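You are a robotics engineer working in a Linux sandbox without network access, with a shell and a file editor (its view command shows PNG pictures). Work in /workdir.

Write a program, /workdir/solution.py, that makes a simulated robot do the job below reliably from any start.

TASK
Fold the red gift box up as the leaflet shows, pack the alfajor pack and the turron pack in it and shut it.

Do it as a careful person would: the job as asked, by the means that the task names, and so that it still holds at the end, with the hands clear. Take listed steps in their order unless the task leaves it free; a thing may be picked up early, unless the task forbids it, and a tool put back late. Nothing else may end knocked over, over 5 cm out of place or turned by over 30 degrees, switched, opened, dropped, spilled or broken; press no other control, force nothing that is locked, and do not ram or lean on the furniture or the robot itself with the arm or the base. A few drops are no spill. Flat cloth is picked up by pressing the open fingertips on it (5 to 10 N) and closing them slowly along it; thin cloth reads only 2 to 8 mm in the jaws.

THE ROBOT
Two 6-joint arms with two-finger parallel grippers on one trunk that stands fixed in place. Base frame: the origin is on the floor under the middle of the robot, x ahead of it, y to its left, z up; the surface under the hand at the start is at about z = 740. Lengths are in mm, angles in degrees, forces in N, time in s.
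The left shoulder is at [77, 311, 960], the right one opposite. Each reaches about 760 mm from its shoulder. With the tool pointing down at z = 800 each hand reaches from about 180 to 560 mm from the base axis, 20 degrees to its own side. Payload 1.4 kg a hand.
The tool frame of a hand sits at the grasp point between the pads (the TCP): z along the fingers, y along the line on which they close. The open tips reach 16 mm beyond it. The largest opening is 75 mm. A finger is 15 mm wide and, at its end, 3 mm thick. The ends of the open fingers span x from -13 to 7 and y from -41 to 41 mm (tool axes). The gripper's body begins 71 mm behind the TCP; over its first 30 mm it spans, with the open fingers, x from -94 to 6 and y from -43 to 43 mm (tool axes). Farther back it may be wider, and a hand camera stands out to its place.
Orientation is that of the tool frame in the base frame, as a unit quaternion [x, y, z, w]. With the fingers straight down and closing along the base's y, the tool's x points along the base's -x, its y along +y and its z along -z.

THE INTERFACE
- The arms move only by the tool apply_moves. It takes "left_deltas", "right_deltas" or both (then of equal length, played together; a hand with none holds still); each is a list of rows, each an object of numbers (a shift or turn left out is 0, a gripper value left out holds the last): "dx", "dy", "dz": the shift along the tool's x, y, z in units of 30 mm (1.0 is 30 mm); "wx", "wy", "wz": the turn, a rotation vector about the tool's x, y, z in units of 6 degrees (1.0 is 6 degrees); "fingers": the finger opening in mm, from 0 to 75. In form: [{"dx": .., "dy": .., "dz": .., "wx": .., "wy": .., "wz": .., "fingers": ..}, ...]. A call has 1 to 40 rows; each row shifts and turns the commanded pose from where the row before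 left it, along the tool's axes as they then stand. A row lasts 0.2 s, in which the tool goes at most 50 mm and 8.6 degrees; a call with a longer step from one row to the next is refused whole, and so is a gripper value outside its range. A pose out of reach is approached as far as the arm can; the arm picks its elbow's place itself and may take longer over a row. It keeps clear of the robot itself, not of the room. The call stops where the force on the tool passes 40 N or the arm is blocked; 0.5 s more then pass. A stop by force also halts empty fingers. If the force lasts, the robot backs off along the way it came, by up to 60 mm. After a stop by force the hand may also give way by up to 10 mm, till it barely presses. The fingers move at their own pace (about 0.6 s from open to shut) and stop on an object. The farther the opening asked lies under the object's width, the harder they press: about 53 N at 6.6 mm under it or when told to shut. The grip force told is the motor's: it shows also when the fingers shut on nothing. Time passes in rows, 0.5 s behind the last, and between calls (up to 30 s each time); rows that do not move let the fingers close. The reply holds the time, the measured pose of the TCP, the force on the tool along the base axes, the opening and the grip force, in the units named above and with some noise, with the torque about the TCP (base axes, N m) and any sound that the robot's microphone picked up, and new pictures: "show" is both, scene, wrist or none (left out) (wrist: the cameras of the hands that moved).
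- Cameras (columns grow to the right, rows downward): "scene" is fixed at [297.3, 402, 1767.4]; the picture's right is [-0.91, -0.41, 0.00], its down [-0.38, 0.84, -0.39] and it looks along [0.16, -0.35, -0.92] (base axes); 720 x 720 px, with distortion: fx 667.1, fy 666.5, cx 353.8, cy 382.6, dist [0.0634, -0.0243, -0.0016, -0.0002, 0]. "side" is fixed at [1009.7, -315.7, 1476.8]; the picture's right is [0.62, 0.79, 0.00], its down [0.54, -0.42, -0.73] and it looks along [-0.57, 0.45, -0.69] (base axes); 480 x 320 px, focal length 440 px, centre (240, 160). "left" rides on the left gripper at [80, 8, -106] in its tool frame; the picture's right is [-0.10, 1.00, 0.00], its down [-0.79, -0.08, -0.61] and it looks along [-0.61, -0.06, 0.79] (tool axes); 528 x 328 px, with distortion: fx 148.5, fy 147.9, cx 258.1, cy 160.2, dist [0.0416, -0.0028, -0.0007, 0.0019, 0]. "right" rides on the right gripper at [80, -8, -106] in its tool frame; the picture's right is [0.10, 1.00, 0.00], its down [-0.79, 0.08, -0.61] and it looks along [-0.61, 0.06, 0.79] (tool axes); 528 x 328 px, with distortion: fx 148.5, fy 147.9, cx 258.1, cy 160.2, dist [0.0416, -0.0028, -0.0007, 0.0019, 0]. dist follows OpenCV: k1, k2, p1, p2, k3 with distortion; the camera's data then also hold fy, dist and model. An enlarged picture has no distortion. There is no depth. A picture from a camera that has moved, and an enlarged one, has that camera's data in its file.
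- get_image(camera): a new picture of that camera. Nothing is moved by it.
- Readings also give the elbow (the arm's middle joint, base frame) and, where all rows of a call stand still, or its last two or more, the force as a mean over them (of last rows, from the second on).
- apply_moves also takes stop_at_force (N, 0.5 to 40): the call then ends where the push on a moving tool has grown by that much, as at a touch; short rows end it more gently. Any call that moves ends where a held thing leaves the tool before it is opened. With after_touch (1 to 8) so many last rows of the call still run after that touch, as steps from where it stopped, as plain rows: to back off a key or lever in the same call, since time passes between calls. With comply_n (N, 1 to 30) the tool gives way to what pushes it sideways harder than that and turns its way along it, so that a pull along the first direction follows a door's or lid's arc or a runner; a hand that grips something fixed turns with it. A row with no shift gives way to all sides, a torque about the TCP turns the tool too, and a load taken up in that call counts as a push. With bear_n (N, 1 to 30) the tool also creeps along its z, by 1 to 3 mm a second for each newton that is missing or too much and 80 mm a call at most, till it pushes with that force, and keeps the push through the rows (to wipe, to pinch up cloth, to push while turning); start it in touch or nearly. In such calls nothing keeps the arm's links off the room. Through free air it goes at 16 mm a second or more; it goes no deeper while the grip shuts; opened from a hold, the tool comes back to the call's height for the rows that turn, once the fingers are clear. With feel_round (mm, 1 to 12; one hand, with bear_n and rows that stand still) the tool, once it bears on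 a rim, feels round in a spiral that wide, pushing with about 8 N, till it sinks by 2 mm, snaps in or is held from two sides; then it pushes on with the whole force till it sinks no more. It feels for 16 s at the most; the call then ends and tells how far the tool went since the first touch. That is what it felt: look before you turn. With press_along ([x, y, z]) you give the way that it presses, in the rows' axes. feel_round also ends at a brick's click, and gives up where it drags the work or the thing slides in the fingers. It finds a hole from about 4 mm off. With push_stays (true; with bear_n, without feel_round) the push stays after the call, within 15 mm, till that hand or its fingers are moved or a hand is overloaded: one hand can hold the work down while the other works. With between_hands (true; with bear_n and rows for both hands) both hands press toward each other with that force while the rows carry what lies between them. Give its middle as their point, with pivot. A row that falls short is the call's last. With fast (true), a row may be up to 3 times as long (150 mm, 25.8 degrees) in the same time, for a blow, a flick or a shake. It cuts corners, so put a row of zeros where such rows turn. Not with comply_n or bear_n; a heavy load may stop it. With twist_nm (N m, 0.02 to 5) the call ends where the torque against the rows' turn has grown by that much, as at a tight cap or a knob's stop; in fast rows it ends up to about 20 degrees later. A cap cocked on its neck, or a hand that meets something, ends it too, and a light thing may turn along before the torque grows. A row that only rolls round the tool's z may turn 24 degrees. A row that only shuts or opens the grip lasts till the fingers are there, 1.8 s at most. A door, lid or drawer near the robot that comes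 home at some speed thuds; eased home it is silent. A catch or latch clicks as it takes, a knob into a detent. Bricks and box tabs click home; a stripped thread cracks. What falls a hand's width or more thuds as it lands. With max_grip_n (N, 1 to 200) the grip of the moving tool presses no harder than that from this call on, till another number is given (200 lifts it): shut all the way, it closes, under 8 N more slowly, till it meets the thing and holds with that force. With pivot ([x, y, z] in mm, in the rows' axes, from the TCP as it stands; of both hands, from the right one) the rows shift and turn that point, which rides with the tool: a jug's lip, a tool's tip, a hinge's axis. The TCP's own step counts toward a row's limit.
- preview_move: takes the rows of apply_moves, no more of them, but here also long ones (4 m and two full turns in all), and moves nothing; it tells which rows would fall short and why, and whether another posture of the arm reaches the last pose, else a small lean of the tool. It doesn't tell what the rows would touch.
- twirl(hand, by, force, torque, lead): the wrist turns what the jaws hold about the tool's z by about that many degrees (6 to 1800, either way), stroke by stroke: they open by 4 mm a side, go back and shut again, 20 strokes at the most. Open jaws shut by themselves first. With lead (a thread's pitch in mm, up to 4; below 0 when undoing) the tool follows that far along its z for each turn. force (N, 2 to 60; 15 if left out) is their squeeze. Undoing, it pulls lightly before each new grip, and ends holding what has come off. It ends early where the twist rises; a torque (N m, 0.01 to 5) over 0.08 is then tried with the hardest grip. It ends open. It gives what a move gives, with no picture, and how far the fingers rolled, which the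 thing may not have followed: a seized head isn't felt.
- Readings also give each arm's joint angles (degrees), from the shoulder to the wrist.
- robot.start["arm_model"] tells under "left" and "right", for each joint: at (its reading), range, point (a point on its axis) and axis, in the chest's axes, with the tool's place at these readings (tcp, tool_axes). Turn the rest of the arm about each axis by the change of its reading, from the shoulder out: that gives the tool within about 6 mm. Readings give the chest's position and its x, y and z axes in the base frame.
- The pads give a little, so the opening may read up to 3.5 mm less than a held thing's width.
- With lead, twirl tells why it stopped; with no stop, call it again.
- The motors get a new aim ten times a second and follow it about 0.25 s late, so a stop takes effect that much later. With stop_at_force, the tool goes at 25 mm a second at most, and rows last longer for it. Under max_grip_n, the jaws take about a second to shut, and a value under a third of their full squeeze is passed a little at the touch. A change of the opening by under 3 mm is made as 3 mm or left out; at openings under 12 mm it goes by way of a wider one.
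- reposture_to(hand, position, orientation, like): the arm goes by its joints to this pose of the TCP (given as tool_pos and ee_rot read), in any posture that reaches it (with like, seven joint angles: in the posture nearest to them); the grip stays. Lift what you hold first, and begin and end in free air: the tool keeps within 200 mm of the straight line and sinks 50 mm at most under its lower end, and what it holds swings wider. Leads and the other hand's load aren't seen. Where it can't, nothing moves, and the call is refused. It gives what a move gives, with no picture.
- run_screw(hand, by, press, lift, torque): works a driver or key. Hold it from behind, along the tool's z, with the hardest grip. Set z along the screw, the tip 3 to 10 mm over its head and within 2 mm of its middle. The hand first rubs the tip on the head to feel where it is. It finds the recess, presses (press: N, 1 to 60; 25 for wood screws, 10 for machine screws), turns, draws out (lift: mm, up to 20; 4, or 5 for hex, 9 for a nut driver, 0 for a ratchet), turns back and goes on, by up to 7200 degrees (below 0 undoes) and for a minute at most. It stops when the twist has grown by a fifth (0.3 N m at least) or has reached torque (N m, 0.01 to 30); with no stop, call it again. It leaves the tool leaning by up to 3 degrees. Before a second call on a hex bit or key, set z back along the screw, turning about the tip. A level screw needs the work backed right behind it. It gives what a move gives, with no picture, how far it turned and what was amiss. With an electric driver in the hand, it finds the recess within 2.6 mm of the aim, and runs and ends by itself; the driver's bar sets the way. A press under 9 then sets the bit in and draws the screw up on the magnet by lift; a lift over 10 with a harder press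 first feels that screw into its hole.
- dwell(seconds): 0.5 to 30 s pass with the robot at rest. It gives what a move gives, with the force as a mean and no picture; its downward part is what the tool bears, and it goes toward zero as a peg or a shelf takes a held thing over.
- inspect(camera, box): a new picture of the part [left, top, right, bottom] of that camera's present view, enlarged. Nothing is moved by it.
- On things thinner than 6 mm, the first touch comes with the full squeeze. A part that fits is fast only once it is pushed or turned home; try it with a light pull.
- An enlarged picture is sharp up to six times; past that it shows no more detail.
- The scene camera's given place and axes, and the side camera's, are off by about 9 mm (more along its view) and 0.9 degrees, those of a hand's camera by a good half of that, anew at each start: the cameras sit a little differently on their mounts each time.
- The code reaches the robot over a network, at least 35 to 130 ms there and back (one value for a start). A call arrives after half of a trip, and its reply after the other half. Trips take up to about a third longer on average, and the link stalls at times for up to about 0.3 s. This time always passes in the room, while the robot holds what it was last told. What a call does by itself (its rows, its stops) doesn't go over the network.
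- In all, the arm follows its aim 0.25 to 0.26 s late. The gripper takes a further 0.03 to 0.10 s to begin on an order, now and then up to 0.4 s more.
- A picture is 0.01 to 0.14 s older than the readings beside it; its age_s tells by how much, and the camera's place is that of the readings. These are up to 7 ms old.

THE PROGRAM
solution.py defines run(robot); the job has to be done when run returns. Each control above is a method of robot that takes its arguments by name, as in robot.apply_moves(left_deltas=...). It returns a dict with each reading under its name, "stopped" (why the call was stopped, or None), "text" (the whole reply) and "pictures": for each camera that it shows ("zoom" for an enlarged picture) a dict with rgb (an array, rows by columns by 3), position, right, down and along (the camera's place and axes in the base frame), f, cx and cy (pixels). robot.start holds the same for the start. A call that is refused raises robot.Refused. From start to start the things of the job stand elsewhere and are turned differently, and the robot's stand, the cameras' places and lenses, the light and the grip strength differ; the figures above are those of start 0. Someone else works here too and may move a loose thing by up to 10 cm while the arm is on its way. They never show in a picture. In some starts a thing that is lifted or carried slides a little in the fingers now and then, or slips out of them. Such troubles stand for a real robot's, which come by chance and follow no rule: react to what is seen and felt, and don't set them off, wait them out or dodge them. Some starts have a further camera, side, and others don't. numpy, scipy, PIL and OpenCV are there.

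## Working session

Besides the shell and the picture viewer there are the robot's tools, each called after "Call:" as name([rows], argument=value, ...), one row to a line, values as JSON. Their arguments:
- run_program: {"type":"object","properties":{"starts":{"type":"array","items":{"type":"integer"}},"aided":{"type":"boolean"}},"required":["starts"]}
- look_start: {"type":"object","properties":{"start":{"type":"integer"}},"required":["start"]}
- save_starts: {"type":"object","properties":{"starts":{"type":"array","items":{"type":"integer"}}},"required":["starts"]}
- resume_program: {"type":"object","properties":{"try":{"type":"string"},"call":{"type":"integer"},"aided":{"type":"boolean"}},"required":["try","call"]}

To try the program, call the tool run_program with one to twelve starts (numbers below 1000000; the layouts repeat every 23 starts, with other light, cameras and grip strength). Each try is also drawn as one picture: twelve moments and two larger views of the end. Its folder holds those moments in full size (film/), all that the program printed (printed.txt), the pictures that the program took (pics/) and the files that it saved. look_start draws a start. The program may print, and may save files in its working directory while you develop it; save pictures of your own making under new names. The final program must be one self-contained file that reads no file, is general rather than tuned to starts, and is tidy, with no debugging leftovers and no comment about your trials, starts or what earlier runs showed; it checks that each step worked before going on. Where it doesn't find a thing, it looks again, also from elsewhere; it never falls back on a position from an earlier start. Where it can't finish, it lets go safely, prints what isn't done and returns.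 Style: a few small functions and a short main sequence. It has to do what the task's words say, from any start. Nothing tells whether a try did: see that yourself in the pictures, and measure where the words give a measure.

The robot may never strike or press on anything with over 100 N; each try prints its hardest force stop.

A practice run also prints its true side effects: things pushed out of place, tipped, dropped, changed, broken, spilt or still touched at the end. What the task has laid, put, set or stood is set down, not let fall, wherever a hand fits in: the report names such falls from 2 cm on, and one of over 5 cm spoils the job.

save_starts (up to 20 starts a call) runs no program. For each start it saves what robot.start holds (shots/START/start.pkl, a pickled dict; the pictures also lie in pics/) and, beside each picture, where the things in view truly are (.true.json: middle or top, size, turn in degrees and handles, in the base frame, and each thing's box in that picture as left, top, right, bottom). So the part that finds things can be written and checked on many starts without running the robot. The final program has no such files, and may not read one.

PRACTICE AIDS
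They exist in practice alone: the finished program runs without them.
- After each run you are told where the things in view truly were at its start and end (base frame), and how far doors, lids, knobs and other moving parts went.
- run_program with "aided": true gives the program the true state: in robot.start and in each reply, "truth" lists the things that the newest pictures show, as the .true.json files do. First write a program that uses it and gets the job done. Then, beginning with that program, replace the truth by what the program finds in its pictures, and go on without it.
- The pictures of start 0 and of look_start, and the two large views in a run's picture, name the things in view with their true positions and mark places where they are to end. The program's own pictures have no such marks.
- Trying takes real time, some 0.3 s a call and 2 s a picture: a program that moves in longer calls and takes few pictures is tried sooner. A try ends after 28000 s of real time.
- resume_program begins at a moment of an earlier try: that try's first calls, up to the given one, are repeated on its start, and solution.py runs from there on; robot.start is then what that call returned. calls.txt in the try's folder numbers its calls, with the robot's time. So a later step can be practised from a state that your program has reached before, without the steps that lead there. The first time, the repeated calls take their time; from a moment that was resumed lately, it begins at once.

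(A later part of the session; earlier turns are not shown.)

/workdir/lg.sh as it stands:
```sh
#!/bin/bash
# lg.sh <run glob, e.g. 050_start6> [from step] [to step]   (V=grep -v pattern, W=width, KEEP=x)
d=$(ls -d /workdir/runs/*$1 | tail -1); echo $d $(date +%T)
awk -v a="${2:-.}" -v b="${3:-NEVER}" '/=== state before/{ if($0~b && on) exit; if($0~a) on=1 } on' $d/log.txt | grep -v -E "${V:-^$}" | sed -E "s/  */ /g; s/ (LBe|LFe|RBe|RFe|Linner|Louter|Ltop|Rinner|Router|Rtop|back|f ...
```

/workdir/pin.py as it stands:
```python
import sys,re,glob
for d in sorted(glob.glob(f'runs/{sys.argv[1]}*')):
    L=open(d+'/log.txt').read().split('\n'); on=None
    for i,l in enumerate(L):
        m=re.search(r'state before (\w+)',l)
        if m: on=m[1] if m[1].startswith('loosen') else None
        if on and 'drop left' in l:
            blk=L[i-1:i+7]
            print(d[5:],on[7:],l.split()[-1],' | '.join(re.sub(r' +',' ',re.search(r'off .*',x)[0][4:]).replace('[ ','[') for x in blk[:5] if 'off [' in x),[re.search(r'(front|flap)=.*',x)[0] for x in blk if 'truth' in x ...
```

```bash
cd /workdir && python3 pin.py 052 | grep -E "\] w (6|7)[0-9.]+ \| .* w (6|7)" | sed -E 's/^(start[0-9]+ [a-z]+ [-0-9.]+) [^|]*\|/\1/; s/F \[[-0-9. ]+ ([-0-9.]+) ?\]/F\1/g' | cut -c1-170; grep -A1 "^\[42 " runs/052_start13/log.txt | tail -3 | cut -c1-150
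```

```text
052_start0 front -0.5 [-1. -1.2 1.5] F7.8 w 74.5 | [0.8 -2.4 1. ] F24.9 w 74.8 | [1. -1.8 0.3] F25. w 62.5 | [-4.1 -0.6 -0.5] F24.1 w 61.2 ['front=55']
052_start0 flap -1.1 [-0.3 1.8 -0.8] F1.8 w 67.0 | [1.2 1.8 -0.6] F20.8 w 67.0 | [1.3 3. -0.5] F21.3 w 56.2 | [0.9 2.3 1.3] F25.9 w 55.2 ['flap=55']
052_start13 front -0.9 [0.2 -1.4 0.2] F7.3 w 74.4 | [1.5 -3.1 0.7] F24.4 w 74.4 | [0.5 -1.7 -0.8] F24.3 w 61.6 | [-5.4 -0.5 -0.2] F27. w 61.2 ['front=55']
052_start13 flap -0.7 [-0.6 0.9 0.1] F5. w 66.8 | [1.2 0.7 -0.4] F22.2 w 66.8 | [0.5 2.4 -0.5] F25.2 w 57.0 | [-1. 2.6 0.4] F24.2 w 55.0 ['flap=55']
052_start15 front -2.7 [-1.5 -0.5 -1.1] F3.7 w 75.0 | [-0.2 -2.1 0.5] F24.1 w 75.0 | [1. -3.6 1.2] F23.8 w 62.2 | [-1.8 -2.3 1.8] F25.8 w 61.2 ['front=55']
052_start15 flap -1.1 [-2.7 2.2 1.6] F8.7 w 67.0 | [-1.4 3.1 -0.3] F23.2 w 67.0 | [-0.9 2.7 0. ] F25.6 w 54.0 | [-3. 1. -4.6] F19.3 w 42.8 ['flap=8']
052_start15 flap -1.0 [-0.8 1.2 0.1] F7.1 w 67.5 | [-0.3 3.1 0.1] F24.3 w 67.5 | [0. 4. -0.1] F24.3 w 55.0 | [-1.3 3.3 0.5] F24. w 54.8 ['flap=62']
052_start17 front 0.1 [1. -1.1 1.4] F8.4 w 74.8 | [2.2 -2.9 0.5] F24.1 w 74.8 | [2.3 -2.8 -0.1] F21.7 w 63.0 | [-5.1 -1. 1.1] F25.3 w 61.2 ['front=54']
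052_start17 flap -1.0 [1.7 1.6 -1.2] F4.4 w 67.0 | [2.8 2.4 -0.4] F21.9 w 66.8 | [2.1 3. -0.8] F21.3 w 55.2 | [0.8 2.7 0.3] F24. w 54.8 ['flap=55']
052_start22 front -0.7 [-3.8 -1. 0.1] F5.7 w 74.8 | [-0.9 -2.9 1.6] F23.8 w 75.0 | [-1.2 -2.7 1.2] F24.4 w 61.9 []
052_start22 front -0.4 [-1.9 -0.6 1.1] F8.2 w 74.8 | [-0.6 -3.4 1.9] F23.5 w 75.0 | [-0.6 -0.6 0.6] F26.7 w 59.6 | [-8.4 1.1 -2. ] F27.1 w 59.1 ['front=69']
052_start22 flap 0.5 [-1.9 6.6 0.5] F5.7 w 66.9 | [-1.9 6.2 -0.2] F20.5 w 66.9 | [-1.6 1.5 -1.7] F17.6 w 42.6 | [-0.6 1.2 -1.2] F-0.5 w 67.5 []
052_start22 flap 0.7 [-1.1 3. -0.3] F0. w 67.5 | [-0.8 3.7 -0.9] F16.7 w 67.5 | [-0.8 4. -0.8] F18. w 54.0 | [-1.8 1.2 -6.9] F15.2 w 40.6 []
052_start22 flap 0.7 [0.7 3.4 -0.5] F2. w 67.5 | [3. 4.1 -0.3] F19.5 w 67.5 | [2.1 -0.9 -2.2] F17.3 w 40.3 | [-1.8 1.1 1.5] F-1. w 67.2 []
052_start22 flap 1.2 [-0.5 2.8 -0.1] F3.8 w 67.2 | [-0.4 3.1 -1.3] F20.3 w 67.2 | [-0.8 -1.7 -2.7] F15.5 w 40.9 | [-0.5 2.2 -0.3] F-0.1 w 66.9 []
052_start22 flap 1.0 [1.5 3.1 -0.9] F3.9 w 66.9 | [2.5 3.6 -0.6] F20.1 w 66.9 | [1.3 3.6 -1.4] F16.8 w 53.2 | [1.3 0.6 -7.4] F18. w 39.8 []
052_start22 flap 1.1 [0.3 3.6 -0.4] F2.3 w 67.8 | [-0.5 3.3 -1.4] F17. w 67.8 | [0.2 -0. -2.7] F13.7 w 40.9 | [-1.6 0.6 0.6] F-0.6 w 66.9 []
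052_start22 flap 1.0 [-1.4 3.2 -0.8] F1.1 w 66.9 | [-0.6 4.2 -1.2] F15.5 w 66.9 | [-0. 0.1 -2.4] F14.1 w 43.4 | [-1.8 2.7 0.2] F-1.7 w 67.5 []
052_start22 flap 1.7 [0.2 4.1 0.3] F0.5 w 67.5 | [0.1 5.1 -1.7] F14.2 w 67.5 | [-0.3 1.3 -3. ] F12. w 43.4 | [-2.7 2.2 0.8] F-0.9 w 67.2 []
052_start22 flap 1.9 [1.1 3.7 -0.4] F-0.5 w 67.2 | [2.2 5.5 -1.3] F16.9 w 66.9 | [1.4 2.4 -2.8] F13.6 w 42.8 | [-0.6 1.4 0.6] F-0.7 w 67.8 []
052_start22 flap 2.0 [-0.4 4.4 -0.5] F0.6 w 67.8 | [1.1 5.5 -1.6] F15.5 w 67.8 | [2.1 1.5 -2.9] F15.7 w 41.2 | [-0.4 -0.4 -1.3] F-1. w 67.2 []
052_start22 flap 1.9 [0.1 3.5 -0.5] F-0.6 w 67.2 | [0.3 5.3 -1.5] F17. w 67.2 | [-0.2 1.4 -2.9] F10.8 w 40.9 | [-0.4 1.3 2.6] F-0.3 w 66.9 []
052_start22 flap 1.3 [0.9 1.5 -1.2] F-0.5 w 66.9 | [1.6 2.1 -1.5] F16.8 w 66.9 | [0.6 0.1 -2.6] F12.9 w 43.1 | [-1.5 1.1 0. ] F-0.4 w 66.9 []
052_start22 flap 2.8 [1.4 0.6 1. ] F-0.4 w 66.9 | [0.6 4.1 -2.4] F9.5 w 66.9 | [0.5 2.1 -4.1] F10.2 w 40.3 | [-1. 0.2 0.5] F-0.5 w 67.5 []
052_start22 flap 1.8 [0.4 2. -1.5] F0.6 w 67.5 | [1.4 2.9 -1.6] F15.7 w 67.5 | [0.2 4.3 -1.8] F13.4 w 55.7 | [0.4 0.4 -7.4] F13. w 42.0 []
052_start22 flap 1.1 [-1.1 -0.3 -1.2] F0.5 w 66.9 | [-0.2 0.6 -1.1] F14.6 w 67.2 | [-0.2 -2.3 -2.5] F14.5 w 40.3 | [0.8 -0.1 -1.3] F-1.1 w 67.2 []
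052_start22 flap 1.9 [-0.2 1.8 0.1] F0.2 w 67.2 | [0.6 3.4 -1.5] F12.5 w 67.2 | [0.3 0.9 -3.2] F9.4 w 40.6 | [-1.6 0.3 -0.2] F-0.6 w 67.8 []
052_start22 flap 1.4 [1.7 1.8 -1. ] F0.1 w 67.8 | [2.6 3.2 -1. ] F18.2 w 67.8 | [1.3 3.8 -1.5] F14.9 w 55.7 []
052_start22 flap -0.1 [2. 0.7 -1.4] F11.6 w 67.2 | [2.2 0.6 -0.9] F27.5 w 67.2 | [1.5 2.3 -0.7] F24. w 58.0 | [-0.6 2.6 0.6] F23.2 w 54.9 ['flap=55']
052_start3 front 0.6 [0.4 0.1 0.8] F8.3 w 74.8 | [0.9 -1.1 -0.8] F17.1 w 74.8 | [1.5 -1.8 -4.8] F4.6 w 64.3 []
052_start3 front 0.7 [1.3 1. 0.3] F9.1 w 74.8 | [1.7 -0.3 -0.8] F23.8 w 75.1 | [2.9 -1.3 -1.1] F23.4 w 67.0 | [0.8 -0.8 -1.8] F24. w 60.8 ['front=55']
052_start3 flap 0.1 [0.2 1.2 -0.6] F6.7 w 67.5 | [1.2 2.3 -0.7] F24.1 w 67.5 | [0.9 1.6 -1.5] F27.1 w 56.2 | [0.2 1.6 -1.1] F27.7 w 55.4 ['flap=55']
052_start7 front -1.1 [0.2 -2. 0.6] F8.3 w 74.9 | [0.6 -2.9 0.3] F23.6 w 74.9 | [0.4 -2.5 -0.5] F23.4 w 62.7 | [-4.1 -0.5 -2.3] F24.9 w 61.2 ['front=55']
052_start7 flap -2.4 [1.3 -0.2 -1.2] F7.8 w 66.9 | [1.7 -0.3 0.2] F24.3 w 66.9 | [0.3 1.5 -0.3] F25.4 w 57.8 | [0.2 1.6 0.9] F26.1 w 55.5 ['flap=56']
[42 53s]     R tip [516.1  15.  747.4] off [-13.7  -6.5   1.2] F [-0.3  1.   1.7] w 0.0
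[42 53s] FAILED loosen_front a move was cut short: stopped in row 15 (right hand): the force on the tool passed its limit at 40 N (the readings are fr
[43 54s]     L tip [318.  346.4 743.3] off [ 0.9 -0.   0.2] F [ 0.  -0.3 -0.1] w 15.0
```

```bash
cd /workdir && ls runs/052_start22/pics/*left.png | sed -n 9,24p | tr '\n' ' '; cat montage.py; cat x_pinch.py
```

```text
runs/052_start22/pics/062_left.png runs/052_start22/pics/072_left.png runs/052_start22/pics/077_left.png runs/052_start22/pics/084_left.png runs/052_start22/pics/089_left.png runs/052_start22/pics/095_left.png runs/052_start22/pics/099_left.png runs/052_start22/pics/106_left.png runs/052_start22/pics/111_left.png runs/052_start22/pics/116_left.png runs/052_start22/pics/121_left.png runs/052_start22/pics/126_left.png runs/052_start22/pics/131_left.png runs/052_start22/pics/138_left.png runs/052_start22/pics/142_left.png runs/052_start22/pics/147_left.png import sys, cv2, numpy as np
def montage(files, out, cols, w=None, labels=None):
    ims=[cv2.imread(f) if isinstance(f,str) else f for f in files]
    if w: ims=[cv2.resize(i,(w,int(i.shape[0]*w/i.shape[1])),interpolation=cv2.INTER_AREA if w<i.shape[1] else cv2.INTER_CUBIC) for i in ims]
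    H=max(i.shape[0] for i in ims); W=max(i.shape[1] for i in ims)
    rows=(len(ims)+cols-1)//cols
    M=np.zeros((rows*H,cols*W,3),np.uint8)
    for k,i in enumerate(ims):
        i=i.copy()
        if labels: cv2.putText(i,str(labels[k]),(4,16),0,0.5,(0,255,255),1)
        M[k//cols*H:k//cols*H+i.shape[0],k%cols*W:k%cols*W+i.shape[1]]=i
    cv2.imwrite(out,M)
if __name__=='__main__':
    out,cols,w=sys.argv[1],int(sys.argv[2]),int(sys.argv[3])
    montage(sys.argv[4:],out,cols,w,[f.split('/')[-1][:-4] for f in sys.argv[4:]])

def pinch_test(job, panel, offset, length):
    arm, width = job.rig.left, length + 10
    def tilted(by, fingers, press=27):
        return Touch(-7, CARD, 87.5 + by, (0, -press), fingers, -max(fingers, length) / 2 - 1.2 - 2 * cos(by))
    def plan(bias):
        return across(job, arm, panel, offset, [
            [tilted(bias, width, 6)],
            [tilted(bias, width, 16), tilted(bias, width)],
            [tilted(bias, length - 14)] * 2,
            [tilted(bias + by, length - 14) for by in (0.7, 1.4, 2.2, 3, 5, 7)],
            [tilted(by, length - 14) for by in np.linspace(10, 55, 10)],
            [tilted(7, width), tilted(7, width)._replace(up=15, force=(0, 0))],
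            [tilted(55, width), tilted(55, width)._replace(up=25, force=(0, 0))]])
    def tell(what):
        T = inv(job.box) @ arm.true(force=arm.force); w = arm.opening; s = PANELS[panel][2][1]
        tips = place(T, [(1, -w / 2, 16), (1, w / 2, 16)]); tips = tips[np.argsort(s * tips[:, 1])]
        dev.log("PT", panel, what, "w", w, "inner", np.r_[s * (tips[0, 1] - PANELS[panel][1][1]), tips[0, 2]], "outer", np.r_[s * (tips[1, 1] - PANELS[panel][1][1]) - length, tips[1, 2]], "F", arm.force)
    for bias in (-1.5, 3, 1.5, 0, 0.7):
        hover(job, lambda: {arm: plan(bias)[0][0]}, 20, [arm])
        press(job, {arm: plan(0)[0][0]}, 0)
        _, down, close, lift, bend, off, off2 = plan(bias)
        job.rig.move({arm: down}, SLOW); tell(f"{bias} down")
        job.rig.move({arm: close}, SLOW, max_grip_n=13, holding=False); tell("close")
        job.rig.move({arm: lift}, SLOW, holding=False); tell("lift")
        if bias == 0.7:
            for k in range(0, 10, 2):
                job.rig.move({arm: bend[k:k + 2]}, SLOW, holding=False); tell("bend"); dev.snap(job.rig, "left")
            off = off2
        else: dev.snap(job.rig, "left")
        job.rig.move({arm: off}, max_grip_n=200)
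    let_go(job, arm, 60)

def loosen_front(job):
    park(job, job.rig.right)
    pinch_test(job, "front", -25, 65)

def loosen_flap(job):
    pinch_test(job, "flap", 0, 57.4)
```

```bash
cd /workdir && ls runs/052_start13/pics | grep scene.png | head -8 | tr '\n' ' '; python3 montage.py v/a.png 2 520 runs/052_start13/pics/04[2-3]_scene.png runs/052_start13/pics/05[0-9]_scene.png; W=200 ./lg.sh 052_start13 loosen_front loosen_flap | sed -n 17,36p | cut -c1-120; grep -i -E "force|side eff|pushed" runs/052_start13/printed.txt | head
```

```text
000_scene.png 002_scene.png 020_scene.png 039_scene.png 040_scene.png 042_scene.png 055_scene.png 056_scene.png [41 49s] R tip [388.1 -102.9 743.3] off [1.4 -0.5 0.3] F [0.1 -0.4 9.6] w 0.0
[41 49s] drop left -1.1
[41 49s] drop right -5.4
[42 53s] !! stopped in row 15 (right hand): the force on the tool passed its limit at 40 N (the readings are from after 
[42 53s] L tip [317.1 346.4 743.1] off [7.7 1.3 0.1] F [-0.1 0. -0.3] w 0.0
[42 53s] R tip [516.1 15. 747.4] off [-13.7 -6.5 1.2] F [-0.3 1. 1.7] w 0.0
[42 53s] FAILED loosen_front a move was cut short: stopped in row 15 (right hand): the force on the tool passed its limi
[43 54s] L tip [318. 346.4 743.3] off [0.9 -0. 0.2] F [0. -0.3 -0.1] w 15.0
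[43 54s] R tip [516.6 14.9 747. ] off [0.8 0.6 0.4] F [0.3 0.5 0.8] w 15.2
[44 55s] L tip [317.7 346.5 801.8] off [-0.2 -0.1 -1.5] F [1.4 -0.1 -0.7] w 15.0
[45 56s] L tip [231.6 482.3 963. ] off [1.6 2.3 -2. ] F [0.4 0.7 -1.1] w 15.0
[46 58s] R tip [493.2 -2. 796.3] off [0.3 -0.2 -2.9] F [2.5 0.9 -0.6] w 15.2
[47 60s] R tip [232.3 -482.2 967.2] off [2.3 -2.2 2.2] F [1.1 -1.5 -0.3] w 15.2
[48 60s] scene fit [388.6 87.3] 1.8 [20, 262] {}
[49 60s] scene fit [388.6 87.3] 1.8 [262, 262] {}
[49 60s] stroke 2 of 2 [array([[45., 267., 0.]]), array([[-116., -90., 0.]])]
[50 63s] L tip [428.6 355.5 764. ] off [3.2 -0. -4. ] F [0.4 -0.2 0. ] w 0.0
[50 63s] R tip [275.1 -4.4 765.9] off [-0.3 1.8 -2.1] F [0.2 -1.2 -0.3] w 0.0
[51 63s] scene fit [388.5 87.3] 1.8 [227, 227] {}
[52 64s] L tip [428.4 354.9 746.8] off [3.1 -0.7 -2.2] F [-1.1 -0.4 0.7] w 0.0
```

View /workdir/v/a.png

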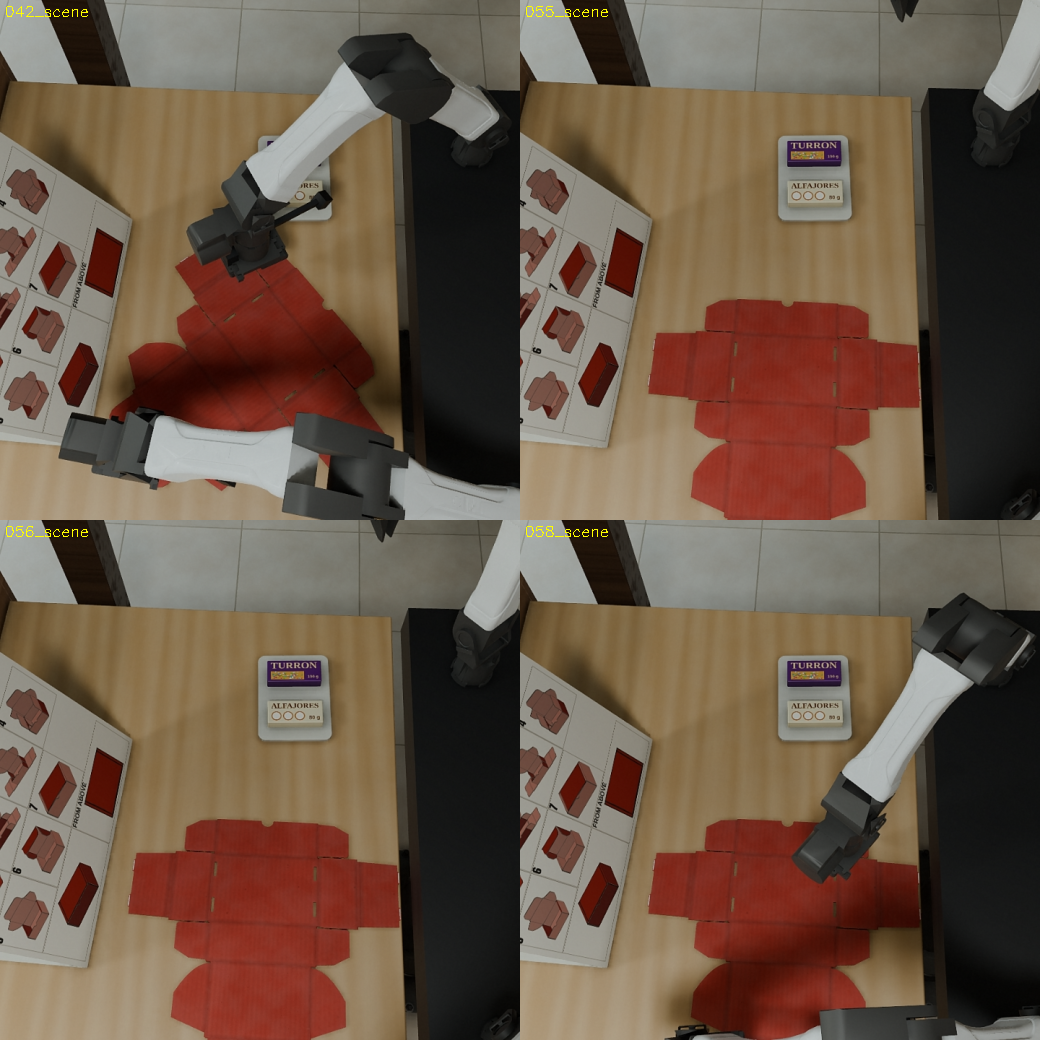

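```bash
cd /workdir && python3 montage.py v/a.png 3 460 runs/052_start17/pics/{359_right,364_right,366_right,373_right,375_zoom,362_left}.png
```

```text
(no output)
```

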